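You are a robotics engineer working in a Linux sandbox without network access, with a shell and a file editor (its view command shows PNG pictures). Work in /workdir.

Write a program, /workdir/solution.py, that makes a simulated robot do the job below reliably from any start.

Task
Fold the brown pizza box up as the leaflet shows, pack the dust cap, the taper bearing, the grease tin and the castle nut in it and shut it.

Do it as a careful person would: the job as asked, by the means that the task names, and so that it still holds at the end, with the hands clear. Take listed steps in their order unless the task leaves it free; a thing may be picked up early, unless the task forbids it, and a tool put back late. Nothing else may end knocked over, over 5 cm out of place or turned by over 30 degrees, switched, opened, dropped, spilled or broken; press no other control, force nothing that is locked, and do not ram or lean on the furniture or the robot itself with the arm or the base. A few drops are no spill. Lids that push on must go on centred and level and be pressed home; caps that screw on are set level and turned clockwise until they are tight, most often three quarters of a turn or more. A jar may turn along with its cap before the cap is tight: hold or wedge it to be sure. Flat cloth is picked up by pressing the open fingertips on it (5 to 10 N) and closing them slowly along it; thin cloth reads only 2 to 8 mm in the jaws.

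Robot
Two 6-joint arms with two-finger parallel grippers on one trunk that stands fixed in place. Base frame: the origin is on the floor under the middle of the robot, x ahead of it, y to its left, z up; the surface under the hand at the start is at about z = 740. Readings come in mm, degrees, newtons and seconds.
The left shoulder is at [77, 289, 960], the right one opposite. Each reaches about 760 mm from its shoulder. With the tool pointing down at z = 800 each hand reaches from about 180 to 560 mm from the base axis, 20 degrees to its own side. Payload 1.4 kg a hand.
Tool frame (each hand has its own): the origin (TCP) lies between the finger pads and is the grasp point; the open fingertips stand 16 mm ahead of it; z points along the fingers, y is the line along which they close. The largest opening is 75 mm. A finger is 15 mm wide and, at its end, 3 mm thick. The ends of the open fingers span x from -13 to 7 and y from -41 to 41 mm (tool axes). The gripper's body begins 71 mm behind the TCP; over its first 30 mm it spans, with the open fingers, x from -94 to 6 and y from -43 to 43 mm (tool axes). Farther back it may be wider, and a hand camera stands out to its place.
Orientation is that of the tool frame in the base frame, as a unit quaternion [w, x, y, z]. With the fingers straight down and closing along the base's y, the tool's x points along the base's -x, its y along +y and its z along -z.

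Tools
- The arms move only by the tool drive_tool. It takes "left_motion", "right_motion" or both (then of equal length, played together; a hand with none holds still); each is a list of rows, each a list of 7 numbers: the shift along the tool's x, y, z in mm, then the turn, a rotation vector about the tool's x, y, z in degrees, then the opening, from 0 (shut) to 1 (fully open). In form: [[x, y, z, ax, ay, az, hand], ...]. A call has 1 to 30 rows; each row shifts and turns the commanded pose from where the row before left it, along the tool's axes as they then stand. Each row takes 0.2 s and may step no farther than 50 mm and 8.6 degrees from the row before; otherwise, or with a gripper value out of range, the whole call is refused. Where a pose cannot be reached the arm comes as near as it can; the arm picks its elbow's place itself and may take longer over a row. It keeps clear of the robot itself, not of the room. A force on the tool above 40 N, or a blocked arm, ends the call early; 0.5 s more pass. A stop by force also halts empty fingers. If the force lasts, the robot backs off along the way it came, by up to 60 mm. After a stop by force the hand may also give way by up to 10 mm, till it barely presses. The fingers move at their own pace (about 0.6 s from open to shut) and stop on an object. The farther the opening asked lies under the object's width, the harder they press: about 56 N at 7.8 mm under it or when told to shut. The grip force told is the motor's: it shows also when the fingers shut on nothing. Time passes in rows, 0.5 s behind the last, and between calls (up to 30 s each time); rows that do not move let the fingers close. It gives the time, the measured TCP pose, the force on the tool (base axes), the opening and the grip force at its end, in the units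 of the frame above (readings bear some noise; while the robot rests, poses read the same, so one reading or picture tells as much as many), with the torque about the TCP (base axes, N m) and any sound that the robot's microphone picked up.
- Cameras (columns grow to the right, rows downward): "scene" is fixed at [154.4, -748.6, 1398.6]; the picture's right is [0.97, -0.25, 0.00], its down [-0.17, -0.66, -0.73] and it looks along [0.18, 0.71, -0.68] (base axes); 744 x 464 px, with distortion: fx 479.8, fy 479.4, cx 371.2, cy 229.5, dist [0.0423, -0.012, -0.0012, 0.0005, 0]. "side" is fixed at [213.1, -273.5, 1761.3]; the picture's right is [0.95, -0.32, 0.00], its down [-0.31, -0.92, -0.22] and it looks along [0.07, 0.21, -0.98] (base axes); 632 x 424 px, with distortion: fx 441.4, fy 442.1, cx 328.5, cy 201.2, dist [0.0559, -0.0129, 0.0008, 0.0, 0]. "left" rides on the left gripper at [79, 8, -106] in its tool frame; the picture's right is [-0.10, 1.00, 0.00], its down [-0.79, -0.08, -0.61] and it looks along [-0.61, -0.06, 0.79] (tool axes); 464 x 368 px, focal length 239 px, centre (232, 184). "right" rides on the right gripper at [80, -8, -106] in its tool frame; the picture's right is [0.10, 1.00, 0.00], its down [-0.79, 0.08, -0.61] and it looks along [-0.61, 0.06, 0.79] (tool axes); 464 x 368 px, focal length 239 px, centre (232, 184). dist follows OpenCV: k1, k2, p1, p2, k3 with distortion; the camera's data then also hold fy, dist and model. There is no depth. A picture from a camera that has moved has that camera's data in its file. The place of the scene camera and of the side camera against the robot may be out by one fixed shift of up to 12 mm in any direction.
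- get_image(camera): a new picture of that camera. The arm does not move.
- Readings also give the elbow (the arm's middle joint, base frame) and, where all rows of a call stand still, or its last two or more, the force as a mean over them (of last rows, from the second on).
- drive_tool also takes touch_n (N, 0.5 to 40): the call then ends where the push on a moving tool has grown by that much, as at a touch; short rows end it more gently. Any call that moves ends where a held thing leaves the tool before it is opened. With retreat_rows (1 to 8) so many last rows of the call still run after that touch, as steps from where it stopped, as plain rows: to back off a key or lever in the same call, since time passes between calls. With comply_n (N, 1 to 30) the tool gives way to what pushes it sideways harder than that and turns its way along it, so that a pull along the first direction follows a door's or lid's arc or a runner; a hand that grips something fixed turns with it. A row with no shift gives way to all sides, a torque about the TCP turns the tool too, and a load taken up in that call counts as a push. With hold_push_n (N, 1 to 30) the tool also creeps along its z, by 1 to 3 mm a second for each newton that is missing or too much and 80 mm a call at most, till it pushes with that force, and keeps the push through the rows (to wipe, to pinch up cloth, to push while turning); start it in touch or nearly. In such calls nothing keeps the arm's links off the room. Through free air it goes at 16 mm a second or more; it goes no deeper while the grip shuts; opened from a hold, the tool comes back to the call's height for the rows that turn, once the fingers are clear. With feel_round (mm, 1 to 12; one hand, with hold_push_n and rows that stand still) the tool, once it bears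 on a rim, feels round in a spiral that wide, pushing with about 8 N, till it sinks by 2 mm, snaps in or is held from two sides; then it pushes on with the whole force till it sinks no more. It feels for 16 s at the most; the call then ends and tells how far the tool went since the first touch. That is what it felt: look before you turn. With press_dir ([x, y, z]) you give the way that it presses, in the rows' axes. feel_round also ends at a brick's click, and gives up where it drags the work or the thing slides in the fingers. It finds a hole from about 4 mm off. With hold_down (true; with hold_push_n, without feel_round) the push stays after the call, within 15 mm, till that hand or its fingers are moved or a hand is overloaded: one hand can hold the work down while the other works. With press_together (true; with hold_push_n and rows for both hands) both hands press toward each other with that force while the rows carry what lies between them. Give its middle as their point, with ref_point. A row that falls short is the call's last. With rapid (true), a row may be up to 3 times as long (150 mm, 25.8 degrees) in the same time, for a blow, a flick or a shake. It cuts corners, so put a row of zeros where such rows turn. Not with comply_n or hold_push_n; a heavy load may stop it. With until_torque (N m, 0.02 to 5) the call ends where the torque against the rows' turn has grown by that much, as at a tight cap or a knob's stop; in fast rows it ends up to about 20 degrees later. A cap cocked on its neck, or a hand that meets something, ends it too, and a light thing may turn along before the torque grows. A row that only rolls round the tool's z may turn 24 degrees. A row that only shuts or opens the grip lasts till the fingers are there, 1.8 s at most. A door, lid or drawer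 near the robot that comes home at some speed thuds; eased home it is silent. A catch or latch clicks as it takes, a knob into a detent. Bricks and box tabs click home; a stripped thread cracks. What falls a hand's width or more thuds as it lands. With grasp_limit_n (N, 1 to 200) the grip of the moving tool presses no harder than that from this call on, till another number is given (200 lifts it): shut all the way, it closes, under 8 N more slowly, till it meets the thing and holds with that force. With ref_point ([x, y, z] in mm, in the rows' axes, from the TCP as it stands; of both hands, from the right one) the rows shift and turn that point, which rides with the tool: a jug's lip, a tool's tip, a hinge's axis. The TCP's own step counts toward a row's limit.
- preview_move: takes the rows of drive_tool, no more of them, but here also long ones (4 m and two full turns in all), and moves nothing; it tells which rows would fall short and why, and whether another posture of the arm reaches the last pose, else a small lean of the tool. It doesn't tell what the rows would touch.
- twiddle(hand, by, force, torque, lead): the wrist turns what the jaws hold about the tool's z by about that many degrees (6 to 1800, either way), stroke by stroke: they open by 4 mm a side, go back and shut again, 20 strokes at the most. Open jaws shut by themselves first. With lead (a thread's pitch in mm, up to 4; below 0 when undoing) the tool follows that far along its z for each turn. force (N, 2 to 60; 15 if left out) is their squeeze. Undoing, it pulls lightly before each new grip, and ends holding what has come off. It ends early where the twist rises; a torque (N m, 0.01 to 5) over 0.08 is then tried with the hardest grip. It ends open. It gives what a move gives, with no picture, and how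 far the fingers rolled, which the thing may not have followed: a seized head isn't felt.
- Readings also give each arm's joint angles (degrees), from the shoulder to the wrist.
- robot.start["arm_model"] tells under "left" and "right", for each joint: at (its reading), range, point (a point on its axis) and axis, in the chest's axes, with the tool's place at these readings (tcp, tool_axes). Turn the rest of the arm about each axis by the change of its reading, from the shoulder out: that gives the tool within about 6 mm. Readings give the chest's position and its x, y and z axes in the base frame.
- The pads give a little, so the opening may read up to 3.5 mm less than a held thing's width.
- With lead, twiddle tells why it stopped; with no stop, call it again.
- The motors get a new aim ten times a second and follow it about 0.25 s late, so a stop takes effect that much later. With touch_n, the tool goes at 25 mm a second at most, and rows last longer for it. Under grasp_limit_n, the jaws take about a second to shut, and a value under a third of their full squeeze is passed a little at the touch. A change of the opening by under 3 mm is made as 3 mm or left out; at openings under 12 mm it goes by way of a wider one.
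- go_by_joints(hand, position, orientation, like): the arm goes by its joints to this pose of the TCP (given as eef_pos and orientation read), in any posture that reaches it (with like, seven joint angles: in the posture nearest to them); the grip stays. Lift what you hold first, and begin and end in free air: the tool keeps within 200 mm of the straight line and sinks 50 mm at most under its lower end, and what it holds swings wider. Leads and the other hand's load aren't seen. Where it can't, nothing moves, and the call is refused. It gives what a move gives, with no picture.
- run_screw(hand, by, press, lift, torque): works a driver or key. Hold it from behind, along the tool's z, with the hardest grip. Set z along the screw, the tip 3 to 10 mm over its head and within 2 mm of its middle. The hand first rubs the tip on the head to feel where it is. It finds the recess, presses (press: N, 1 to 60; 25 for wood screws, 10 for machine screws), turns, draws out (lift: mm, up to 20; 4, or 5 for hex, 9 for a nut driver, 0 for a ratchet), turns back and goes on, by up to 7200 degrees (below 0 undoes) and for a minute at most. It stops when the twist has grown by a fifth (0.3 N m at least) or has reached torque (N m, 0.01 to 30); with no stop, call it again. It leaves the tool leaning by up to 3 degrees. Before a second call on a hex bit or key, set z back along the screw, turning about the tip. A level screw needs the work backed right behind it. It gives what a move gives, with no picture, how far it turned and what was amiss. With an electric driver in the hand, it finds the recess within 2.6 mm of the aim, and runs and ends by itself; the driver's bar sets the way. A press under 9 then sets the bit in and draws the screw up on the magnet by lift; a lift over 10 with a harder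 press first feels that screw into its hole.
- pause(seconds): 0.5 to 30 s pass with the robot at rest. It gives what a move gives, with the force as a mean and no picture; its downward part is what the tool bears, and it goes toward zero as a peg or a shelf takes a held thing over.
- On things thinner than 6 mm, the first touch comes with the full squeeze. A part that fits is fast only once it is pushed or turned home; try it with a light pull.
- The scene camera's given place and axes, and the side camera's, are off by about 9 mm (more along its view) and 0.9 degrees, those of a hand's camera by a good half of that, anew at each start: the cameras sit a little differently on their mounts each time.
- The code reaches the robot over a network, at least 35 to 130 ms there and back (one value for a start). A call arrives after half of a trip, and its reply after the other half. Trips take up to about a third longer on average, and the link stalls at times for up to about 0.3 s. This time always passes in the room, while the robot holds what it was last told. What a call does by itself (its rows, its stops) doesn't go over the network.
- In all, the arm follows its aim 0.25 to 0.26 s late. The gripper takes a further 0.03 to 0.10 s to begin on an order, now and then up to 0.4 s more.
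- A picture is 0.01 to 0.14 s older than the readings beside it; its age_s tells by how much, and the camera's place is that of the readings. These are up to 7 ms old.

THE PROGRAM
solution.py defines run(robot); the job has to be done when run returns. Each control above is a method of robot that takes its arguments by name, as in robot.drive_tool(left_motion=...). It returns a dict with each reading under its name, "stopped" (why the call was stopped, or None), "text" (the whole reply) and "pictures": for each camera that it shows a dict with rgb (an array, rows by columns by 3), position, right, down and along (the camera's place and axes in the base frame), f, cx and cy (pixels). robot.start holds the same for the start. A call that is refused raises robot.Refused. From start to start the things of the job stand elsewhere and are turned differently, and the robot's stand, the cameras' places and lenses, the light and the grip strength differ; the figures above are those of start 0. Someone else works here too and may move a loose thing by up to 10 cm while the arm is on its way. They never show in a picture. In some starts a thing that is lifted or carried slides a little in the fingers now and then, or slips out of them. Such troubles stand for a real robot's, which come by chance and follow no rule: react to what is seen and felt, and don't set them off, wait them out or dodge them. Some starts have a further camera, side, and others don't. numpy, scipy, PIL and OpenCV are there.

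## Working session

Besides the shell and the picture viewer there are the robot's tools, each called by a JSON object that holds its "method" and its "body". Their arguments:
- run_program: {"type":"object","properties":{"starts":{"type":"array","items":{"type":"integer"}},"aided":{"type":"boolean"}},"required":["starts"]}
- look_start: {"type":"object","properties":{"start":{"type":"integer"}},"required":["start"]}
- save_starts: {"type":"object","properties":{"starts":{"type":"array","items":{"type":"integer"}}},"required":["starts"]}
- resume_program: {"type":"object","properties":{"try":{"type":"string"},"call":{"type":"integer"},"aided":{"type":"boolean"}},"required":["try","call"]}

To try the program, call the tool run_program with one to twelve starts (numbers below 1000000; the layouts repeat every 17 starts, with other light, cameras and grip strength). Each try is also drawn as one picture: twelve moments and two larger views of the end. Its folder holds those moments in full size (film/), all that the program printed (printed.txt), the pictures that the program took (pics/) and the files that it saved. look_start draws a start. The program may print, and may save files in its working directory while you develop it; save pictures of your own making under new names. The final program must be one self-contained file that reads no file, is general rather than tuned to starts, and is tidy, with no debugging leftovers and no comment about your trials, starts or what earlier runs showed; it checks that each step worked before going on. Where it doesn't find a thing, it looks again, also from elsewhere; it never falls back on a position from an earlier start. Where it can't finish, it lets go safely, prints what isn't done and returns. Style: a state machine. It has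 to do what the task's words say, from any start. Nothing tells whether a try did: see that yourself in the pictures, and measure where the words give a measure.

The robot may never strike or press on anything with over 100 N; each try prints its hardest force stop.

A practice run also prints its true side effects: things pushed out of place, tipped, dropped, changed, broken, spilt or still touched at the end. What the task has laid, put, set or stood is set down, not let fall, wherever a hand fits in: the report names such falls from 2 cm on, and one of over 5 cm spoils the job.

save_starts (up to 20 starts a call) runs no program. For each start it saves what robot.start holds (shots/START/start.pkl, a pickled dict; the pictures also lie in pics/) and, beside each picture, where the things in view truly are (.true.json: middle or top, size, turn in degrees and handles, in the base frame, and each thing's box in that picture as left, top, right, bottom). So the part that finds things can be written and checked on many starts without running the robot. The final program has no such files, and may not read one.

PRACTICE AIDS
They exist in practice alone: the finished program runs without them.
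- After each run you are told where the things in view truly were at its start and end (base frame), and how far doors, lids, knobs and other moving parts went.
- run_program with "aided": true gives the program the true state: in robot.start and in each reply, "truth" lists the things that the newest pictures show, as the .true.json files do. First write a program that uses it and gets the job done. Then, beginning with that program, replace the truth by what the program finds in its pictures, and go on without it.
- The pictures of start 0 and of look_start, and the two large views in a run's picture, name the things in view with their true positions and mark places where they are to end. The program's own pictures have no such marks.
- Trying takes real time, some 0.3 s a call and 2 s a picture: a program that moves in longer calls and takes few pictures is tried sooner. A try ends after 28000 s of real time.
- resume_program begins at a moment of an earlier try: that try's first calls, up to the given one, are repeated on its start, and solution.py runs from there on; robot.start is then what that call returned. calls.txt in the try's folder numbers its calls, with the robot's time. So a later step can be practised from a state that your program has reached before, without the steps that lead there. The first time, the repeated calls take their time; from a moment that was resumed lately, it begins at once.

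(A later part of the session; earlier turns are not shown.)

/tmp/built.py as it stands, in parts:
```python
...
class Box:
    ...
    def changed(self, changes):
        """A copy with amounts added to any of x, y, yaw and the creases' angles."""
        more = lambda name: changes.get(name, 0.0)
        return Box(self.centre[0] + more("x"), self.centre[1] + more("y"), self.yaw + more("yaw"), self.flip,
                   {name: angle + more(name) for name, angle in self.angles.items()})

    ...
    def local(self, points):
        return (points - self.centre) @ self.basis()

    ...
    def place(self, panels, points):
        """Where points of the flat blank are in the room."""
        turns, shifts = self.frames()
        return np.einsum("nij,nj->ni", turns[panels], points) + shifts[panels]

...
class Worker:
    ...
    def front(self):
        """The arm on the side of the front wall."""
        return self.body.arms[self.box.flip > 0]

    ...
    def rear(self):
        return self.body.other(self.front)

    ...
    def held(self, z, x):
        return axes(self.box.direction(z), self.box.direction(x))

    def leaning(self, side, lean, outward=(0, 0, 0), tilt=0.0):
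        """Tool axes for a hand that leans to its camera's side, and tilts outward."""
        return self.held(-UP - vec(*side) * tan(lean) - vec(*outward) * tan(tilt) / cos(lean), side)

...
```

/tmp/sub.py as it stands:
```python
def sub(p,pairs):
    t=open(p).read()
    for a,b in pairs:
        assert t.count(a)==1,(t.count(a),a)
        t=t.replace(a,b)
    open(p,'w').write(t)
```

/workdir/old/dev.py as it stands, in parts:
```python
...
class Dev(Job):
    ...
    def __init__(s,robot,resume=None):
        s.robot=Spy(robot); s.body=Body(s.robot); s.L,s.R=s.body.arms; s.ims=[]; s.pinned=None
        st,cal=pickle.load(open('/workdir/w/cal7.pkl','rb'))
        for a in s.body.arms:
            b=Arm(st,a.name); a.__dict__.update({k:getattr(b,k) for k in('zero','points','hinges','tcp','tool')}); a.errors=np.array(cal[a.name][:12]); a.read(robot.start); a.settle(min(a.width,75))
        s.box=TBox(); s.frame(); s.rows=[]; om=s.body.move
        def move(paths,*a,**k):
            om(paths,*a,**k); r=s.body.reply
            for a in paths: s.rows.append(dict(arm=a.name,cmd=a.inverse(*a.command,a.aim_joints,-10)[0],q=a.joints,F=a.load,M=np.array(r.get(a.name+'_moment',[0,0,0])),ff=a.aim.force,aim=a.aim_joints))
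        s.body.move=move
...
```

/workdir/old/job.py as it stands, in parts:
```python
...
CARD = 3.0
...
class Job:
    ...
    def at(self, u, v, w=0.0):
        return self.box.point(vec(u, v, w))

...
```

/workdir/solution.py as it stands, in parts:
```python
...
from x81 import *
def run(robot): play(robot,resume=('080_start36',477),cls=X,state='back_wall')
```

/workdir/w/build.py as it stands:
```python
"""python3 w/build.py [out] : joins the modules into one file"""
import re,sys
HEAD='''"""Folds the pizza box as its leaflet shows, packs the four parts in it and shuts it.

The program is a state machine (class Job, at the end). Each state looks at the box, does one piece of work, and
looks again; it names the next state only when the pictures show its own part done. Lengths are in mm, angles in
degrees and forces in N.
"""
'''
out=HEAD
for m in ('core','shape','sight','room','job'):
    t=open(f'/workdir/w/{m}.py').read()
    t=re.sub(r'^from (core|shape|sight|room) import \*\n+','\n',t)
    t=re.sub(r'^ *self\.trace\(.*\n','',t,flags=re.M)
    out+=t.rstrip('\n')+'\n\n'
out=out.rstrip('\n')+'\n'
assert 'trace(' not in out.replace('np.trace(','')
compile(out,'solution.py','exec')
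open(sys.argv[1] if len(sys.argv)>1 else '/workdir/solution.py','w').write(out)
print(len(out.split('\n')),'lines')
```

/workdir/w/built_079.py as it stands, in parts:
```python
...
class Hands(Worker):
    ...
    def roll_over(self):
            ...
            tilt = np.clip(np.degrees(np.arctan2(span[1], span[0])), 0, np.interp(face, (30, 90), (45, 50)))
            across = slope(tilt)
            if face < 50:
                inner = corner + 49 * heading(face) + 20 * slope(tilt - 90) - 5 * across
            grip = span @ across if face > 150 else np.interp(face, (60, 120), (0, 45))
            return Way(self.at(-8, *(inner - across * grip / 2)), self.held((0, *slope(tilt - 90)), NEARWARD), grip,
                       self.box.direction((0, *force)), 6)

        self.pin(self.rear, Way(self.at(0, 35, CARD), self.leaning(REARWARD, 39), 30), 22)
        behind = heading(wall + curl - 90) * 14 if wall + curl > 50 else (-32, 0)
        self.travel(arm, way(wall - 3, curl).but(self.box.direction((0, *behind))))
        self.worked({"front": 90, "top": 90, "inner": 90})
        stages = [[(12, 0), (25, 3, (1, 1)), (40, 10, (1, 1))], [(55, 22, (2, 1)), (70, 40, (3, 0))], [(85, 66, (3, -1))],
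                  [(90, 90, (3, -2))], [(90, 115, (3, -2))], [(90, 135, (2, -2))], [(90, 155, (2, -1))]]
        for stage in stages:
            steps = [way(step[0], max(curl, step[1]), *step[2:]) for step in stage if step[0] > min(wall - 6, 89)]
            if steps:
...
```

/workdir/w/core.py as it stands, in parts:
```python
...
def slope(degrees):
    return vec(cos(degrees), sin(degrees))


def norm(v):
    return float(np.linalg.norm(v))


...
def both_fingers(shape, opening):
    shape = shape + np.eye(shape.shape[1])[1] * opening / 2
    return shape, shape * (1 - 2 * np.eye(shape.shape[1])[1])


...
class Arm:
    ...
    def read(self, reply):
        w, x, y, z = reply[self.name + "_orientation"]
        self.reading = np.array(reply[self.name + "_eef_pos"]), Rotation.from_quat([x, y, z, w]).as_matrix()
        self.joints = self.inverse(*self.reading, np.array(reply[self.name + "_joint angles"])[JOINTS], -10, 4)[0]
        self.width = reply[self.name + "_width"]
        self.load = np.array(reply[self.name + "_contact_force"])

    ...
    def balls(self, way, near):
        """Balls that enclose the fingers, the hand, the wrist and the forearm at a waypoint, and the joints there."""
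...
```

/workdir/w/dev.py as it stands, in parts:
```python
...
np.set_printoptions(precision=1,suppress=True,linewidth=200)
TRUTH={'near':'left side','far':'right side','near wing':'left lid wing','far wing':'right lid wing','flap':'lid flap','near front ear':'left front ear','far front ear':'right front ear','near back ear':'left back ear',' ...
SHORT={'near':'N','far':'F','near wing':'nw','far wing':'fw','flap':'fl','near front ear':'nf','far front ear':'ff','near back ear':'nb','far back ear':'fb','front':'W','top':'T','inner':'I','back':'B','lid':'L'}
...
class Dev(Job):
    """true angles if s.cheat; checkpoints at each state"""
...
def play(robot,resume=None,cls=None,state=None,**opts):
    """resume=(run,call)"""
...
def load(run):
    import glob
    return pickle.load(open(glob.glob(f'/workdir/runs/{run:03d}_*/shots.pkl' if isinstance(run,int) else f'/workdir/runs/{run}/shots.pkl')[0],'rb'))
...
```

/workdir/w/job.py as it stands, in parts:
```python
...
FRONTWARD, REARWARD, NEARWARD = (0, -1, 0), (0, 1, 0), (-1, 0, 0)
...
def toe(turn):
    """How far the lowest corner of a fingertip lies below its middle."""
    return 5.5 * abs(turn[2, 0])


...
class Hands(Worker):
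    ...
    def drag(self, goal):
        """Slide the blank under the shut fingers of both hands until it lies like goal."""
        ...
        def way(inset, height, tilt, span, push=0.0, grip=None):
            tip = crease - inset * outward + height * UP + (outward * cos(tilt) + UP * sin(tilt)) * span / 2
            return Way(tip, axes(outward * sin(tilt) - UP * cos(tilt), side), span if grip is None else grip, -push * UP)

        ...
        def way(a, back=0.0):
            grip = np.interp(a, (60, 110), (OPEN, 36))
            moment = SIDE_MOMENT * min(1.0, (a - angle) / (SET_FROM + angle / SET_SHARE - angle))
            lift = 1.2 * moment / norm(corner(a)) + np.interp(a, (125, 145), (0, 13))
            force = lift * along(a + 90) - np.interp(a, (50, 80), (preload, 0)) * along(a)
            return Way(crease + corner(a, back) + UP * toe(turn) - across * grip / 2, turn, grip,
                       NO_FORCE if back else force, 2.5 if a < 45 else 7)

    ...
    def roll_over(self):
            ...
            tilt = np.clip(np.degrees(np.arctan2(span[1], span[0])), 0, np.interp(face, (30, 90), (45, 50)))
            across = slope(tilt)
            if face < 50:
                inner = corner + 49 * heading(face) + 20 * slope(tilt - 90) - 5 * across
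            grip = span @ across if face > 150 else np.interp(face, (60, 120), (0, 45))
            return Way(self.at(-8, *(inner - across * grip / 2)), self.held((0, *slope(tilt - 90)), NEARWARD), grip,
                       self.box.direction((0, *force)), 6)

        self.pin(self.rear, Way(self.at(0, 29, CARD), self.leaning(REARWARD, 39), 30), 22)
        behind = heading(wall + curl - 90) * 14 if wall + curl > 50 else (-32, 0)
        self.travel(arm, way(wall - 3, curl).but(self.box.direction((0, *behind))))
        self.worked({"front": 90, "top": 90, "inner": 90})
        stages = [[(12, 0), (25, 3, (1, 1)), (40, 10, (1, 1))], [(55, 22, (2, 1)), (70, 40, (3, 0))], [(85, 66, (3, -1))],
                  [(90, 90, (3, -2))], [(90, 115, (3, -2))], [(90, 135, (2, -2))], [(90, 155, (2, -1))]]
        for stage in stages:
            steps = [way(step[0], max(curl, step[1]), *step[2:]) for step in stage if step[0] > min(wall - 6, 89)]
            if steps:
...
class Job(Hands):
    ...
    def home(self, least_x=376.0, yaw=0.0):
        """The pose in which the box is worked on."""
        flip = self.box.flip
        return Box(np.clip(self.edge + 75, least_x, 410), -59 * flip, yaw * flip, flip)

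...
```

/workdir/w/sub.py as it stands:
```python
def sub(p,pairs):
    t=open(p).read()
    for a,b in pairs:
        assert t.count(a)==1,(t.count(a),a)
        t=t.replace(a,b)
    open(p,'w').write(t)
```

```bash
cd /workdir; export OMP_NUM_THREADS=1 OPENBLAS_NUM_THREADS=1
python3 - <<'E'
import sys; sys.path.insert(0,'/workdir/w')
from dev import *
D=load('080_start36'); j=Dev.__new__(Dev); keep,*_=pickle.loads(D['points'][423]); j.__dict__.update(keep)
j.box=Box(376,-59,0,1,j.box.angles)
def rock(tilt,grip=0):
    down, across = slope(-90 - tilt), slope(-tilt)
    tip = vec(-90.5, 52) + 36 * down + (5 + 18 * sin(tilt)) * across
    return Way(j.at(-8, *tip), j.held((0, *down), NEARWARD), grip)
ear=j.box.changed({}); ear.angles.update({'near':90,'far':90,'near back ear':88,'far back ear':88})
pts=ear.place(RIM_PANEL,RIM_POINT)[np.isin(RIM_PANEL,[PANELS.index('near back ear'),PANELS.index('far back ear')])]
from scipy.spatial import ConvexHull
for u,v,lean,op in((0,35,39,30),(0,29,39,30),(0,33,39,20),(0,35,39,16),(0,35,36,30),(0,29,43,30),(3,35,39,24)):
    w=Way(j.at(u,v,CARD),j.leaning(REARWARD,lean),op); w=w.but(UP*toe(w.turn))
    A=j.rear.balls(w,j.rear.aim_joints*vec(1,1,1,1,1,0))[0]; out=[]
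    for r in(rock(24),rock(24,44),rock(24,44).but(UP*50)):
        B=j.front.balls(r,j.front.aim_joints*vec(1,1,1,1,1,0))[0]
        d=np.linalg.norm(A[:,None,:3]-B[:,:3],axis=2)-A[:,3:]-B[:,3]; out.append((round(d.min()),*map(int,np.unravel_index(d.argmin(),d.shape))))
    loc=(pts-w.tip)@w.turn; g=[]
    for h in both_fingers(FINGER_HULL,op):
        E=ConvexHull(h).equations; g.append((loc@E[:,:3].T+E[:,3]).max(1).min().round(1))
    print(u,v,lean,op,out,g)
E
```

```text
0 35 39 30 [(0, 43, 42), (0, 43, 42), (-3, 43, 43)] [np.float64(8.2), np.float64(8.2)]
0 29 39 30 [(-6, 43, 42), (-6, 43, 42), (-8, 43, 43)] [np.float64(11.5), np.float64(11.5)]
0 33 39 20 [(-2, 43, 42), (-2, 43, 42), (-4, 43, 43)] [np.float64(9.8), np.float64(9.8)]
0 35 39 16 [(0, 43, 42), (0, 43, 42), (-3, 43, 43)] [np.float64(8.2), np.float64(8.2)]
0 35 36 30 [(-10, 43, 42), (-10, 43, 42), (-11, 43, 43)] [np.float64(11.0), np.float64(11.0)]
0 29 43 30 [(7, 43, 42), (7, 43, 42), (4, 43, 43)] [np.float64(8.2), np.float64(8.2)]
3 35 39 24 [(-1, 43, 42), (-1, 43, 42), (-4, 43, 43)] [np.float64(8.2), np.float64(8.2)]
```

```bash
cd /workdir; python3 - <<'E'
exec(open('/workdir/w/sub.py').read())
sub('/workdir/w/job.py',[('self.at(0, 29, CARD), self.leaning(REARWARD, 39), 30), 22)','self.at(0, 35, CARD), self.leaning(REARWARD, 39), 30), 22)')])
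E
cat > solution.py <<'E'
import sys; sys.path.insert(0,'/workdir/w')
from dev import *
def run(robot): play(robot,verbose=('lid',))
E
```

```text
(no output)
```

{"method": "run_program", "body": {"starts": [37,39,41,43], "aided": true}}

```text
start 37: the program ran to its end; ended at 1939 s after 838 calls; force stops 0; side effects: none; picture: runs/085_start37/film.png
truly, at the start (base frame, mm): brown pizza box middle [530.0, -97.0, 741.0], turned 21.0 degrees; dust cap middle [521.0, -421.0, 749.0], turned -79.0 degrees; brown pizza box inside top [530.0, -95.0, 743.0], turned 21.0 degrees; taper bearing middle [678.0, -329.0, 749.0], turned 164.0 degrees; grease tin middle [432.0, 371.0, 749.0], turned -6.0 degrees; castle nut middle [602.0, 299.0, 749.0], turned 162.0 degrees; brown pizza box left lid wing middle [356.0, 80.0, 741.0], turned to 0.0 degrees (shut 90.0, open 0.0); brown pizza box left side middle [428.0, -136.0, 741.0], turned to 0.0 degrees (shut 90.0, open 0.0); brown pizza box lid flap middle [412.0, 210.0, 741.0], turned to 0.0 degrees (shut 90.0, open 0.0); brown pizza box left front ear middle [470.0, -243.0, 741.0], turned to -0.0 degrees (shut 90.0, open 0.0); brown pizza box lid middle [450.0, 113.0, 741.0], turned to 0.0 degrees (shut 90.0, open 0.0); brown pizza box left back ear middle [387.0, -30.0, 741.0], turned to 0.0 degrees (shut 90.0, open 0.0); brown pizza box front wall middle [572.0, -204.0, 741.0], turned to -0.0 degrees (shut 90.0, open 0.0); brown pizza box back wall middle [489.0, 10.0, 741.0], turned to -0.0 degrees (shut 90.0, open 0.0); brown pizza box wall top middle [582.0, -231.0, 741.0], turned to -0.0 degrees (shut 90.0, open 0.0); brown pizza box right lid wing middle [541.0, 151.0, 741.0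], turned to 0.0 degrees (shut 90.0, open 0.0)
truly, at the end (base frame, mm): brown pizza box middle [401.0, -61.0, 741.0], turned -4.0 degrees; dust cap middle [432.0, -96.0, 752.0], turned 24.0 degrees; brown pizza box inside top [401.0, -59.0, 743.0], turned -4.0 degrees; taper bearing middle [373.0, -91.0, 752.0], turned -161.0 degrees; grease tin middle [438.0, -24.0, 753.0], turned -151.0 degrees; castle nut middle [372.0, -22.0, 752.0], turned 102.0 degrees; brown pizza box wall top middle [395.0, -146.0, 792.0], turned to 91.3 degrees (shut 90.0, open 0.0); brown pizza box left front ear middle [341.0, -143.0, 767.0], turned to 89.6 degrees (shut 90.0, open 0.0); brown pizza box front wall middle [395.0, -150.0, 767.0], turned to 89.5 degrees (shut 90.0, open 0.0); brown pizza box inner wall middle [396.0, -143.0, 767.0], turned to 87.9 degrees (shut 90.0, open 0.0); brown pizza box lid flap middle [396.0, -138.0, 770.0], turned to 86.9 degrees (shut 90.0, open 0.0); brown pizza box right front ear middle [450.0, -150.0, 767.0], turned to 89.6 degrees (shut 90.0, open 0.0); brown pizza box left side middle [317.0, -55.0, 767.0], turned to 90.5 degrees (shut 90.0, open 0.0); brown pizza box left lid wing middle [322.0, -52.0, 772.0], turned to 90.5 degrees (shut 90.0, open 0.0); brown pizza box lid middle [401.0, -54.0, 792.0], turned to 92.8 degrees (shut 90.0, open 0.0); brown pizza box left back ear middle [351.0, 29.0, 767.0], turned to 89.5 degrees (shut 90.0, open 0.0)
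truly, parts that move: brown pizza box left lid wing turns from 90 (shut) to 0 (open) degrees: 0 at the start, 0 to 157.4 on the way, 90.5 at the end; brown pizza box left side turns from 90 (shut) to 0 (open) degrees: 0 at the start, 0 to 160.1 on the way, 90.5 at the end; brown pizza box lid flap turns from 90 (shut) to 0 (open) degrees: 0 at the start, -21.7 to 110.5 on the way, 86.9 at the end; brown pizza box left front ear turns from 90 (shut) to 0 (open) degrees: -0 at the start, -75.9 to 153.1 on the way, 89.6 at the end; brown pizza box lid turns from 90 (shut) to 0 (open) degrees: 0 at the start, -1 to 92.8 on the way, 92.8 at the end; brown pizza box left back ear turns from 90 (shut) to 0 (open) degrees: 0 at the start, -75.8 to 152.3 on the way, 89.5 at the end; brown pizza box front wall turns from 90 (shut) to 0 (open) degrees: -0 at the start, -0 to 90.6 on the way, 89.5 at the end; brown pizza box back wall turns from 90 (shut) to 0 (open) degrees: -0 at the start, -2.2 to 90.5 on the way, 87.5 at the end

#0 finding t0 cal20 edge 302 foot 750 cap1,3 bea-2,3 tin3,-0 nut-1,-0 
#75 clearing t139 bea-3,2 tin2,1 nut0,1 
#118 placing t212 [128 520 -95 21] [153? 432 -68 14] [163 T0+6 I0-6 nb0-4 nw0+14] [186 417 -65 10 T0+6 I-0-6 nw0+14] [209 406 -63 8 T0+6 I-0-6 nw0+14] [231 401 -62 7 T0+6 I-0-6 nw0+14] [253 398 -62 6 T0+6 I-0-6 nw0+14] [275 396 -62 6 T0+6 I-0-6 nw0+14] [297 395 -61 5 T0+6 I-0-6 nw0+14] [319 393 -61 5 T0+6 I-0-6 nw0+14] [341 390 -60 4 T0+6 I-0-6 nw0+14] cal35 
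#384 sides t795 [401 T0+6 I-0-6 N9+5 nw0+14] [437 T0+6 I-0-6 N94 nf-41-3 nb-41 nw0+14] [458 391 -61 4 T0+6 I-0-5 nw0+14] [481 387 -60 3 T0+6 I-0-5 nw0+14] [503 T0+6 I-0-5 nw0+14 F15] [539 T0+6 I-0-5 nw0+14 F93 ff-40 fb-40] 
#539 ears t1118 [568 T0+5 I-0-5 N90 nf89+3 nw0+14 F90 ff85+2] [603 T0+5 I-0-5 N90 nb88 nw0+14 F90 fb87] 
#603 front_wall t1341 [624 W14 T1+3 I-0-4 nw0+14] >heard: click, click 
#644 back_wall t1460 [654 387 -64 4 nw0+14] lid(0 w0 F0) [675 e4,0,0.1 B41 L17 nw0+11] 
#675 wings t1538 [690 e4,-0,0.5 B39 L16 nw0+7 fw92] [705 e4,-2,-0.2 B38 L17+2 nw91] 
#705 flap t1633 [714 390 -63 -2 e3,-3,-0.2] [728 e3,-2,0.7 B8 L15 fl63] 
#729 packing t1696 cap2,-0 bea1,1 tin2,3 nut1,1 [798 390 -59 -3] 
#798 shutting t1832 lid[ 2.  5. -5.](0 w0 F3) [824 B88 L93 fl87+29] [838 B88 L93 fl87+29 nb90-4 fb90-4] 
!The box is folded, packed and shut. 
end #838 t1939 cpu182

start 39: the program ran to its end; ended at 1581 s after 665 calls; force stops 0; side effects: none; picture: runs/085_start39/film.png
truly, at the start (base frame, mm): brown pizza box middle [394.0, -25.0, 741.0], turned 24.0 degrees; dust cap middle [266.0, -219.0, 749.0], turned 103.0 degrees; brown pizza box inside top [393.0, -23.0, 743.0], turned 24.0 degrees; taper bearing middle [490.0, -305.0, 749.0], turned -69.0 degrees; grease tin middle [504.0, 395.0, 749.0], turned 81.0 degrees; castle nut middle [260.0, 363.0, 749.0], turned -95.0 degrees; brown pizza box left side middle [294.0, -69.0, 741.0], turned to 0.0 degrees (shut 90.0, open 0.0); brown pizza box lid middle [305.0, 181.0, 741.0], turned to 0.0 degrees (shut 90.0, open 0.0); brown pizza box right lid wing middle [394.0, 224.0, 741.0], turned to 0.0 degrees (shut 90.0, open 0.0); brown pizza box left front ear middle [340.0, -174.0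, 741.0], turned to -0.0 degrees (shut 90.0, open 0.0); brown pizza box back wall middle [348.0, 81.0, 741.0], turned to -0.0 degrees (shut 90.0, open 0.0); brown pizza box lid flap middle [263.0, 277.0, 741.0], turned to 0.0 degrees (shut 90.0, open 0.0); brown pizza box right back ear middle [449.0, 124.0, 741.0], turned to 0.0 degrees (shut 90.0, open 0.0); brown pizza box front wall middle [440.0, -130.0, 741.0], turned to -0.0 degrees (shut 90.0, open 0.0); brown pizza box left lid wing middle [212.0, 144.0, 741.0], turned to 0.0 degrees (shut 90.0, open 0.0); brown pizza box wall top middle [452.0, -156.0, 741.0], turned to -0.0 degrees (shut 90.0, open 0.0)
truly, at the end (base frame, mm): brown pizza box middle [397.0, -70.0, 741.0], turned -3.0 degrees; dust cap middle [427.0, -106.0, 752.0], turned 140.0 degrees; brown pizza box inside top [397.0, -68.0, 743.0], turned -3.0 degrees; taper bearing middle [362.0, -103.0, 752.0], turned -34.0 degrees; grease tin middle [434.0, -38.0, 753.0], turned -66.0 degrees; castle nut middle [368.0, -37.0, 752.0], turned -138.0 degrees; brown pizza box wall top middle [392.0, -156.0, 792.0], turned to 91.0 degrees (shut 90.0, open 0.0); brown pizza box left front ear middle [338.0, -152.0, 767.0], turned to 89.6 degrees (shut 90.0, open 0.0); brown pizza box front wall middle [392.0, -159.0, 767.0], turned to 89.4 degrees (shut 90.0, open 0.0); brown pizza box lid flap middle [393.0, -147.0, 775.0], turned to 88.1 degrees (shut 90.0, open 0.0); brown pizza box inner wall middle [393.0, -152.0, 767.0], turned to 88.2 degrees (shut 90.0, open 0.0); brown pizza box right front ear middle [447.0, -159.0, 767.0], turned to 89.6 degrees (shut 90.0, open 0.0); brown pizza box left lid wing middle [319.0, -62.0, 774.0], turned to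 91.0 degrees (shut 90.0, open 0.0); brown pizza box left side middle [314.0, -65.0, 767.0], turned to 90.7 degrees (shut 90.0, open 0.0); brown pizza box lid middle [398.0, -62.0, 794.0], turned to 91.4 degrees (shut 90.0, open 0.0); brown pizza box left back ear middle [347.0, 19.0, 767.0], turned to 89.5 degrees (shut 90.0, open 0.0)
truly, parts that move: brown pizza box left side turns from 90 (shut) to 0 (open) degrees: 0 at the start, 0 to 159.8 on the way, 90.7 at the end; brown pizza box lid turns from 90 (shut) to 0 (open) degrees: 0 at the start, -0.9 to 91.4 on the way, 91.4 at the end; brown pizza box right lid wing turns from 90 (shut) to 0 (open) degrees: 0 at the start, 0 to 156.9 on the way, 90 at the end; brown pizza box left front ear turns from 90 (shut) to 0 (open) degrees: -0 at the start, -75 to 151.5 on the way, 89.6 at the end; brown pizza box back wall turns from 90 (shut) to 0 (open) degrees: -0 at the start, -2.3 to 90.5 on the way, 87.4 at the end; brown pizza box lid flap turns from 90 (shut) to 0 (open) degrees: 0 at the start, -16.7 to 110.4 on the way, 88.1 at the end; brown pizza box right back ear turns from 90 (shut) to 0 (open) degrees: 0 at the start, -72.1 to 151.8 on the way, 89.5 at the end; brown pizza box front wall turns from 90 (shut) to 0 (open) degrees: -0 at the start, -0.5 to 90.6 on the way, 89.4 at the end

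#0 finding t0 cal20 edge 212 foot 456 cap-0,0 bea6,2 tin1,-0 nut-5,-1 
#75 clearing t136 nut-4,0 cap0,-1 bea5,-0 
#118 placing t213 [129 385 -22 24] [155 383 -51 9] [178 379 -57 4] cal40 
#221 sides t428 [238 N8] [275 N94 nf-41 nb-41] [296 F15] [332 F93 ff-38 fb-38] 
#332 ears t669 [368 N90 nf88+3 F91 ff88+3] [403 N91 nb88 F90 fb88] 
#403 front_wall t918 [424 W13 T1] [447 383 -60 4] >heard: click, click 
#468 back_wall t1092 [478 384 -60 4] lid(0 w0 F1) [499 B41 L16] 
#499 wings t1169 [514 B41 L16 fw91] [529 B42 L15 nw92] 
#529 flap t1264 [538 390 -61 -2] [552 B7 L16 fl62-2] 
#553 packing t1328 cap-1,2 bea-3,1 tin6,2 nut4,-1 [625 390 -61 -2] 
#625 shutting t1474 lid[ 1. -1.  3.](0 w0 F-0) [651 e3,1,-0.5 B86 L90 fl89+12 nb90-4] [665 e3,1,-0.5 B86 L91 fl88+12 nb90-5 fb90-4] 
!The box is folded, packed and shut. 
end #665 t1581 cpu138

start 41: the program ran to its end; ended at 1525 s after 643 calls; force stops 0; side effects: none; picture: runs/085_start41/film.png
truly, at the start (base frame, mm): brown pizza box middle [433.0, -53.0, 741.0], turned 0.0 degrees; dust cap middle [291.0, -372.0, 749.0], turned -15.0 degrees; brown pizza box inside top [433.0, -51.0, 743.0], turned 0.0 degrees; taper bearing middle [398.0, -391.0, 749.0], turned -2.0 degrees; grease tin middle [548.0, 400.0, 749.0], turned -127.0 degrees; castle nut middle [306.0, 323.0, 749.0], turned 110.0 degrees; brown pizza box left back ear middle [324.0, 62.0, 741.0], turned to 0.0 degrees (shut 90.0, open 0.0); brown pizza box left lid wing middle [335.0, 175.0, 741.0], turned to 0.0 degrees (shut 90.0, open 0.0); brown pizza box back wall middle [434.0, 62.0, 741.0], turned to -0.0 degrees (shut 90.0, open 0.0); brown pizza box lid middle [434.0, 172.0, 741.0], turned to 0.0 degrees (shut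 90.0, open 0.0); brown pizza box left side middle [323.0, -52.0, 741.0], turned to 0.0 degrees (shut 90.0, open 0.0); brown pizza box left front ear middle [323.0, -167.0, 741.0], turned to -0.0 degrees (shut 90.0, open 0.0); brown pizza box lid flap middle [434.0, 276.0, 741.0], turned to 0.0 degrees (shut 90.0, open 0.0); brown pizza box right back ear middle [543.0, 61.0, 741.0], turned to 0.0 degrees (shut 90.0, open 0.0); brown pizza box right lid wing middle [533.0, 174.0, 741.0], turned to 0.0 degrees (shut 90.0, open 0.0); brown pizza box front wall middle [433.0, -168.0, 741.0], turned to -0.0 degrees (shut 90.0, open 0.0)
truly, at the end (base frame, mm): brown pizza box middle [371.0, -67.0, 741.0], turned -2.0 degrees; dust cap middle [401.0, -99.0, 752.0], turned 120.0 degrees; brown pizza box inside top [371.0, -66.0, 743.0], turned -2.0 degrees; taper bearing middle [337.0, -97.0, 752.0], turned 48.0 degrees; grease tin middle [403.0, -37.0, 753.0], turned 106.0 degrees; castle nut middle [343.0, -37.0, 752.0], turned 55.0 degrees; brown pizza box wall top middle [367.0, -153.0, 792.0], turned to 93.2 degrees (shut 90.0, open 0.0); brown pizza box left front ear middle [312.0, -151.0, 767.0], turned to 89.6 degrees (shut 90.0, open 0.0); brown pizza box front wall middle [367.0, -157.0, 767.0], turned to 89.5 degrees (shut 90.0, open 0.0); brown pizza box inner wall middle [367.0, -149.0, 767.0], turned to 86.0 degrees (shut 90.0, open 0.0); brown pizza box lid flap middle [367.0, -145.0, 769.0], turned to 86.4 degrees (shut 90.0, open 0.0); brown pizza box right front ear middle [421.0, -155.0, 767.0], turned to 89.6 degrees (shut 90.0, open 0.0); brown pizza box left side middle [287.0, -64.0, 767.0], turned to 90.0 degrees (shut 90.0, open 0.0); brown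 pizza box left lid wing middle [291.0, -60.0, 771.0], turned to 90.7 degrees (shut 90.0, open 0.0); brown pizza box lid middle [371.0, -60.0, 791.0], turned to 93.3 degrees (shut 90.0, open 0.0); brown pizza box left back ear middle [319.0, 21.0, 767.0], turned to 89.5 degrees (shut 90.0, open 0.0)
truly, parts that move: brown pizza box left back ear turns from 90 (shut) to 0 (open) degrees: 0 at the start, -67.1 to 152.2 on the way, 89.5 at the end; brown pizza box left lid wing turns from 90 (shut) to 0 (open) degrees: 0 at the start, 0 to 157.4 on the way, 90.7 at the end; brown pizza box back wall turns from 90 (shut) to 0 (open) degrees: -0 at the start, -2.2 to 90.5 on the way, 87.6 at the end; brown pizza box lid turns from 90 (shut) to 0 (open) degrees: 0 at the start, -1 to 93.3 on the way, 93.3 at the end; brown pizza box left side turns from 90 (shut) to 0 (open) degrees: 0 at the start, 0 to 157.4 on the way, 90 at the end; brown pizza box left front ear turns from 90 (shut) to 0 (open) degrees: -0 at the start, -67.1 to 151.9 on the way, 89.6 at the end; brown pizza box lid flap turns from 90 (shut) to 0 (open) degrees: 0 at the start, -22.2 to 112.4 on the way, 86.4 at the end; brown pizza box right back ear turns from 90 (shut) to 0 (open) degrees: 0 at the start, -76.5 to 147 on the way, 89.5 at the end

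#0 finding t0 cal20 edge 188 foot 624 cap-1,2 bea1,2 tin-0,2 nut-1,-1 
#75 clearing t139 nut-1,0 cap0,0 bea3,-0 tin2,3 
#133 placing t231 [144 452 -50 0] [166 392 -57 0] [189 383 -57 0] cal40 
#232 sides t440 [248 N11] [283 N92 nf-36 nb-36] [305 F15] [342 F94 ff-42 fb-42] 
#342 ears t682 [371 N90 nf88+3 F91 ff87+3] [407 N90 nb88 F90 fb85] 
#407 front_wall t916 [428 W16 T1-9 I-0+8] >heard: click, click 
#447 back_wall t1038 [457 382 -65 1 T95-5 I84+6] >the right forearm leant on something, up to 4 N lid(0 w0 F2) [478 e3,2,0.8 T94-4 B40 L27] 
#478 wings t1117 [493 e3,-0,-0.0 T94-4 B37-3 L27+4 fw90-2] [508 T94-4 B35 L27+2 nw91] 
#508 flap t1213 [517 391 -60 -2 T94-4] [531 T94-4 L23+2 fl61-3] 
#532 packing t1278 cap1,1 bea2,-1 tin1,3 nut-0,1 [603 391 -61 -2 I86+4] 
#603 shutting t1417 lid[-1. -0. -1.](0 w0 F2) [629 B88 L90+5 fl89] [643 B88 L93-6 nb90-4 fb90-4] 
!The box is folded, packed and shut. 
end #643 t1525 cpu137

start 43: the program ran to its end; ended at 1519 s after 637 calls; force stops 0; side effects: none; picture: runs/085_start43/film.png
truly, at the start (base frame, mm): brown pizza box middle [346.0, 172.0, 741.0], turned -169.0 degrees; dust cap middle [241.0, -210.0, 749.0], turned 169.0 degrees; brown pizza box inside top [346.0, 170.0, 743.0], turned -169.0 degrees; taper bearing middle [474.0, -336.0, 749.0], turned 101.0 degrees; grease tin middle [405.0, 461.0, 749.0], turned 84.0 degrees; castle nut middle [460.0, 389.0, 749.0], turned 94.0 degrees; brown pizza box right lid wing middle [292.0, -71.0, 741.0], turned to 0.0 degrees (shut 90.0, open 0.0); brown pizza box right back ear middle [260.0, 39.0, 741.0], turned to 0.0 degrees (shut 90.0, open 0.0); brown pizza box wall top middle [319.0, 313.0, 741.0], turned to -0.0 degrees (shut 90.0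, open 0.0); brown pizza box inner wall middle [313.0, 341.0, 741.0], turned to 0.0 degrees (shut 90.0, open 0.0); brown pizza box lid middle [389.0, -48.0, 741.0], turned to 0.0 degrees (shut 90.0, open 0.0); brown pizza box front wall middle [324.0, 284.0, 741.0], turned to -0.0 degrees (shut 90.0, open 0.0); brown pizza box back wall middle [368.0, 59.0, 741.0], turned to -0.0 degrees (shut 90.0, open 0.0); brown pizza box left front ear middle [432.0, 305.0, 741.0], turned to -0.0 degrees (shut 90.0, open 0.0); brown pizza box right front ear middle [217.0, 264.0, 741.0], turned to -0.0 degrees (shut 90.0, open 0.0); brown pizza box right side middle [238.0, 151.0, 741.0], turned to 0.0 degrees (shut 90.0, open 0.0)
truly, at the end (base frame, mm): brown pizza box middle [393.0, 63.0, 741.0], turned -177.0 degrees; dust cap middle [425.0, 31.0, 752.0], turned -145.0 degrees; taper bearing middle [361.0, 25.0, 752.0], turned 152.0 degrees; grease tin middle [421.0, 97.0, 753.0], turned -61.0 degrees; castle nut middle [357.0, 94.0, 752.0], turned 56.0 degrees; brown pizza box wall top middle [388.0, 149.0, 792.0], turned to 91.3 degrees (shut 90.0, open 0.0); brown pizza box right front ear middle [333.0, 146.0, 767.0], turned to 89.6 degrees (shut 90.0, open 0.0); brown pizza box front wall middle [388.0, 152.0, 767.0], turned to 89.4 degrees (shut 90.0, open 0.0); brown pizza box lid flap middle [388.0, 141.0, 775.0], turned to 88.1 degrees (shut 90.0, open 0.0); brown pizza box inner wall middle [388.0, 145.0, 767.0], turned to 87.9 degrees (shut 90.0, open 0.0); brown pizza box left front ear middle [442.0, 152.0, 767.0], turned to 89.6 degrees (shut 90.0, open 0.0); brown pizza box right lid wing middle [314.0, 55.0, 774.0], turned to 90.6 degrees (shut 90.0,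 open 0.0); brown pizza box right side middle [309.0, 58.0, 767.0], turned to 90.1 degrees (shut 90.0, open 0.0); brown pizza box lid middle [393.0, 56.0, 794.0], turned to 91.4 degrees (shut 90.0, open 0.0); brown pizza box left lid wing middle [472.0, 64.0, 774.0], turned to 90.8 degrees (shut 90.0, open 0.0); brown pizza box left side middle [476.0, 68.0, 767.0], turned to 90.4 degrees (shut 90.0, open 0.0)
truly, parts that move: brown pizza box right lid wing turns from 90 (shut) to 0 (open) degrees: 0 at the start, 0 to 157.4 on the way, 90.6 at the end; brown pizza box right back ear turns from 90 (shut) to 0 (open) degrees: 0 at the start, -70.6 to 151.9 on the way, 89.5 at the end; brown pizza box wall top turns from 90 (shut) to 0 (open) degrees: -0 at the start, -0 to 98.4 on the way, 91.3 at the end; brown pizza box inner wall turns from 90 (shut) to 0 (open) degrees: 0 at the start, 0 to 100.7 on the way, 87.9 at the end; brown pizza box lid turns from 90 (shut) to 0 (open) degrees: 0 at the start, -0.9 to 91.4 on the way, 91.4 at the end; brown pizza box front wall turns from 90 (shut) to 0 (open) degrees: -0 at the start, -0 to 90.6 on the way, 89.4 at the end; brown pizza box back wall turns from 90 (shut) to 0 (open) degrees: -0 at the start, -2.2 to 90.5 on the way, 87.4 at the end; brown pizza box left front ear turns from 90 (shut) to 0 (open) degrees: -0 at the start, -72 to 152.3 on the way, 89.6 at the end

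#0 finding t0 cal20 edge 170 foot 522 cap1,0 bea3,-0 tin4,-4 nut1,1 
#75 clearing t141 nut1,-1 cap-1,0 bea1,0 
#118 placing t214 [129 343 172 11] [154 368 88 6] [181 373 64 2] cal40 
#224 sides t428 [242 N8] [278 N92 nf-38 nb-38] [300 F18] [335 F93 ff-39 fb-38] 
#335 ears t676 [365 N90 nf88 F90 ff88+3] [400 N90 nb88 F91 fb88] 
#400 front_wall t907 [421 W14 I-0-3] >heard: click, click 
#440 back_wall t1028 [450 372 68 1] lid(0 w0 F1) [471 B40 L15] 
#471 wings t1107 [486 B39 L15 fw92] [501 B38 L16+2 nw91] 
#501 flap t1203 [510 389 60 2] [524 B9-2 L14+2 fl62-2] 
#525 packing t1266 cap-1,1 bea-2,0 tin2,-1 nut0,1 [597 391 60 3] 
#597 shutting t1408 lid[-1. -1.  2.](0 w0 F2) [623 B88 L91 fl88+11 nb90-4 fb90-5] [637 B88 L91 fl88+11 nb90-5 fb90-5] 
!The box is folded, packed and shut. 
end #637 t1519 cpu134
```

```bash
cd /workdir; export OMP_NUM_THREADS=1 OPENBLAS_NUM_THREADS=1; python3 w/build.py; cp solution.py w/built_085.py
sed -n 186,210p runs/085_start37/calls.txt | awk '{printf "%s:%s:%s ",$1,$2,substr($4,1,1)}'; echo; ls runs/085_start37/film
python3 - <<'E'
import sys; sys.path.insert(0,'/workdir/w')
from dev import *
D=load('085_start37')
for l in D['looks'][:12]:
    b=l['K']['']; print(l['n'],np.round(b['centre'],1),b['yaw'],np.round(l['result'][:3],1))
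class Stop(Exception): pass
for n in(128,163,186,231,319):
    j=Dev.__new__(Dev); keep,*_=pickle.loads(D['points'][n]); j.__dict__.update(keep); j.park=lambda *a:None; j.worked=lambda *a:None; out=[]
    def pin(arm,way,push):
        out.append(f"{arm.name} {j.box.local(way.tip).round()} tip{way.tip.round()} z{way.turn[:,2].round(2)} x{way.turn[:,0].round(2)}")
        if len(out)==2: raise Stop
    j.pin=pin
    try: j.drag(j.home())
    except Stop: print(n,*out,sep=' | ')
print(j.home().centre)
E
```

```text
2003 lines
186:385.6:d 187:392.5:d 188:394.1:d 189:395.3:d 190:399.7:d 191:401.2:d 192:402.4:d 193:404.6:d 194:405.4:d 195:406.2:d 196:407.0:d 197:407.8:d 198:409.9:d 199:413.9:d 200:416.1:d 201:416.2:g 202:419.0:d 203:419.0:g 204:423.9:d 205:427.4:d 206:427.5:g 207:430.7:d 208:430.8:g 209:432.8:d 210:439.7:d 
00_0s.png
01_47s.png
02_102s.png
03_163s.png
04_258s.png
05_440s.png
06_676s.png
07_842s.png
08_1040s.png
09_1298s.png
10_1602s.png
11_1939s.png
128 [530. -97. 741.] 21.0 [520.2 -94.8  21.2]
153 [443. -70. 742.] 13.0 [431.7 -68.   13.6]
163 [443. -70. 742.] 13.0 [432.  -67.8  13.6]
186 [428. -67. 742.] 10.0 [416.5 -65.2  10.4]
209 [417. -65. 742.] 8.0 [405.8 -63.3   8.1]
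231 [413. -64. 742.] 7.0 [401.4 -62.1   6.9]
253 [409. -64. 742.] 6.0 [397.9 -61.6   6.1]
275 [408. -63. 742.] 5.0 [396.1 -61.8   5.6]
297 [406. -63. 742.] 5.0 [394.8 -61.3   5.3]
319 [405. -63. 742.] 5.0 [393.  -61.2   4.9]
341 [402. -62. 742.] 4.0 [390.3 -60.3   4.1]
401 [401. -62. 742.] 4.0 [389.3 -60.2   4. ]
128 | right [  -0. -115.    3.] tip[ 562. -202.  743.] z[ 0.  0. -1.] x[ 0.4 -0.9  0. ] | left [  0. 180.   3.] tip[455.  73. 743.] z[ 0.  0. -1.] x[-0.4  0.9  0. ]
163 | right [   0. -115.    3.] tip[ 459. -180.  743.] z[ 0.  0. -1.] x[ 0.2 -1.   0. ] | left [ -0. 180.   3.] tip[390. 107. 743.] z[ 0.  0. -1.] x[-0.2  1.   0. ]
186 | right [  -0. -115.    3.] tip[ 437. -178.  743.] z[ 0.  0. -1.] x[ 0.2 -1.   0. ] | left [ -0. 180.   3.] tip[384. 112. 743.] z[ 0.  0. -1.] x[-0.2  1.   0. ]
231 | right [  -0. -115.    3.] tip[ 415. -176.  743.] z[ 0.  0. -1.] x[ 0.1 -1.   0. ] | left [  0. 180.   3.] tip[380. 117. 743.] z[ 0.  0. -1.] x[-0.1  1.   0. ]
319 | right [  -0. -115.    3.] tip[ 403. -176.  743.] z[ 0.  0. -1.] x[ 0.1 -1.   0. ] | left [  0. 180.   3.] tip[378. 118. 743.] z[ 0.  0. -1.] x[-0.1  1.   0. ]
[377. -59. 740.]
```

View /workdir/runs/085_start37/film.png

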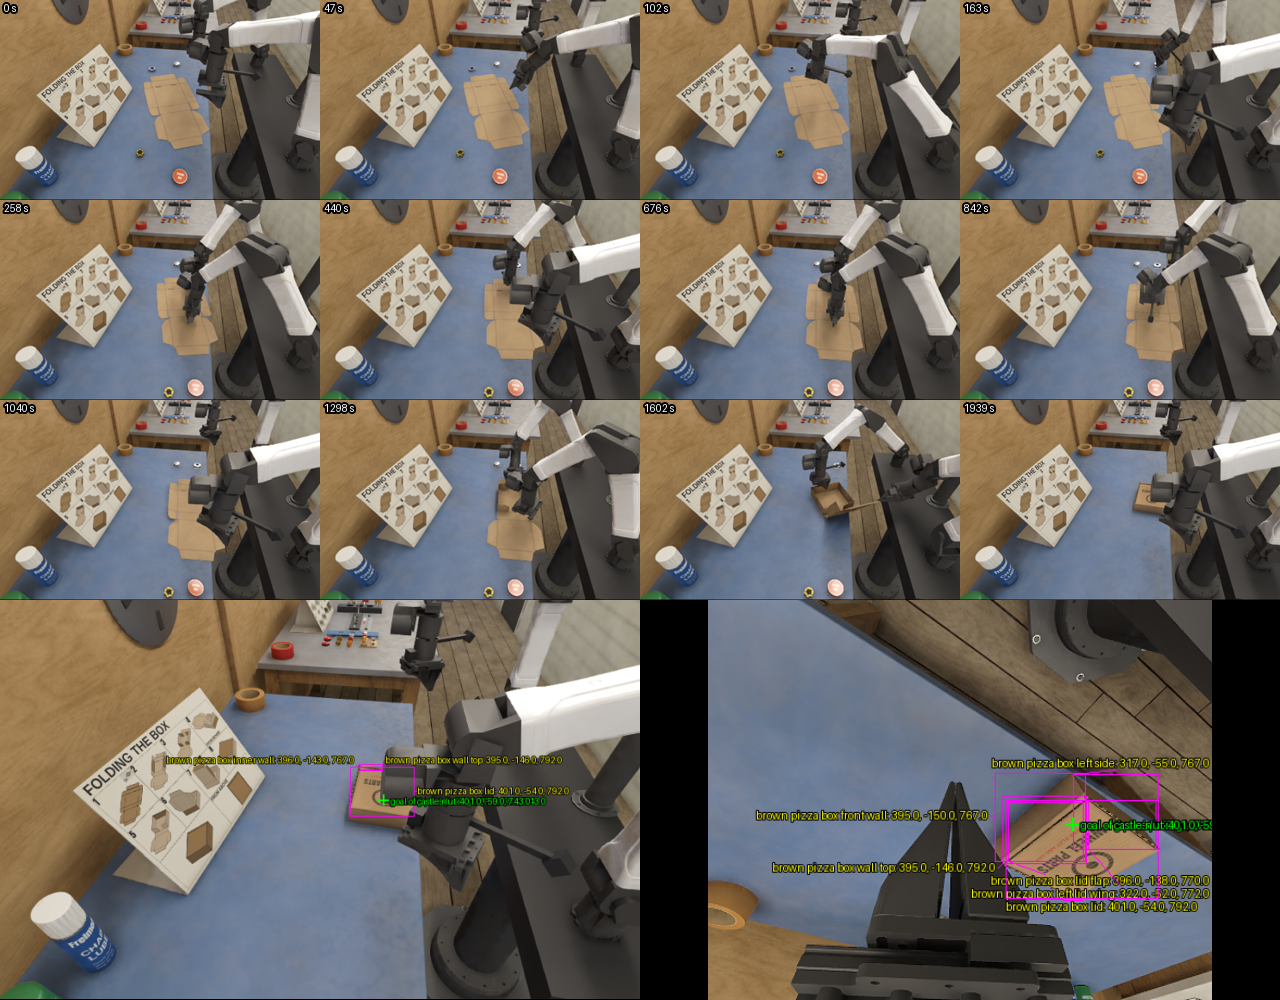

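```bash
cd /workdir; wc -l solution.py w/*.py | tail -30; cmp solution.py w/built_085.py && echo same; grep -n "def square_up" -A75 w/job.py
```

```text
   339 w/core.py
    97 w/dev.py
    68 w/dry.py
    46 w/ex.py
    63 w/exp.py
    18 w/fg.py
   865 w/job.py
    11 w/kfit.py
    22 w/kfit2.py
    37 w/kin.py
    17 w/lay.py
    36 w/lib0.py
    89 w/lib1.py
    23 w/ortho.py
    22 w/ov.py
    21 w/reach.py
    13 w/reg.py
    10 w/replay.py
   299 w/room.py
    27 w/scan.py
    31 w/scan2.py
   160 w/shape.py
   354 w/sight.py
     6 w/sub.py
    24 w/test_look.py
    26 w/tips.py
    13 w/top.py
    20 w/x81.py
    18 w/x82.py
  8945 total
same
712:    def square_up(self):
713-        """Look, and bring the box back to its working pose if it has strayed."""
714-        self.look()
715-        while self.astray(self.home()):
716-            self.attempt("box's place", 12)
717-            self.drag(self.home())
718-            self.look()
719-
720-    def finding(self):
721-        self.attempt("search", 4)
722-        self.box, self.parts = self.find_blank(), {}
723-        self.calibrate(10, 35)
724-        self.find_parts()
725-        self.worked()
726-        return "clearing"
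727-
728-    def clearing(self):
729-        home = self.home()
730-        swept = [self.box.towards(home, share).cloud() for share in np.linspace(0, 1, 9)]
731-        needed = cKDTree(np.vstack([*swept, [home.point(p) for p in grid((-150, -290), (151, 401), 15, 0).reshape(-1, 3)]]))
732-        for name, place in self.parts.items():
733-            if needed.query(place)[0] < 45 or norm((place - self.nearest_arm(place).points[0])[:2]) > 470:
734-                self.locate(name)
735-                arm, others = self.nearest_arm(self.parts[name]), cKDTree([self.parts[other] for other in PARTS if other != name])
736-                spots = grid((260, 300), (500, 600), 15, TABLE).reshape(-1, 3) * vec(1, arm.side, 1)
737-                spots = spots[(needed.query(spots)[0] > 60) & (others.query(spots)[0] > 95) & (self.not_table.query(spots)[0] > 60)]
738-                spots = sorted(spots, key=lambda spot: norm(spot[:2] - (360, 390 * arm.side)))
739-                self.carry(name, spots[:12], LEANS, 35, 1.5 * min(3, self.attempt(name, 6)))
740-                return "clearing"
741-        return "placing"
742-
743-    def placing(self):
744-        self.square_up()
745-        self.calibrate(10, 15)
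746-        return "sides"
747-
748-    def sides(self):
749-        self.square_up()
750-        for name in SIDES:
751-            angle = self.box.angles[name]
752-            if angle > 90.5 - 1.5 * self.tries[f"{name} side"]:
753-                continue
754-            if angle > 4:
755-                self.bend(name, 160 + 3 * min(2, self.attempt(f"{name} side", 6)))
756-            else:
757-                self.attempt(f"{name} crease", 6)
758-                self.prise() if name == "near" else self.start_far_side()
759-            return "sides"
760-        return "ears"
761-
762-    def ears(self):
763-        self.square_up()
764-        for end, names in EARS.items():
765-            names = [name for name in names if self.box.angles[name] < 72]
766-            if names:
767-                self.attempt("ears", 8)
768-                self.turn_ears(end, names, 153)
769-                return "ears"
770-        return "front_wall"
771-
772-    def front_wall(self):
773-        if self.body.clicks >= 2:
774-            self.locked = ("near", "far", "near front ear", "far front ear", "front", "top", "inner")
775-            self.box.angles.update(dict.fromkeys(self.locked, 90.0))
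776-            self.doubts = {}
777-            return "back_wall"
778-        self.square_up()
779-        self.attempt("front wall", 8)
780-        wall, curl = self.box.angles["front"], self.box.angles["top"] + self.box.angles["inner"]
781-        if wall < 8:
782-            self.start_front()
783-            return "front_wall"
784-        if wall > 80 and curl > 128:
785-            self.worked({"front": 90, "top": 90, "inner": 90})
786-            self.pinch_front()
787-            self.rock()
```

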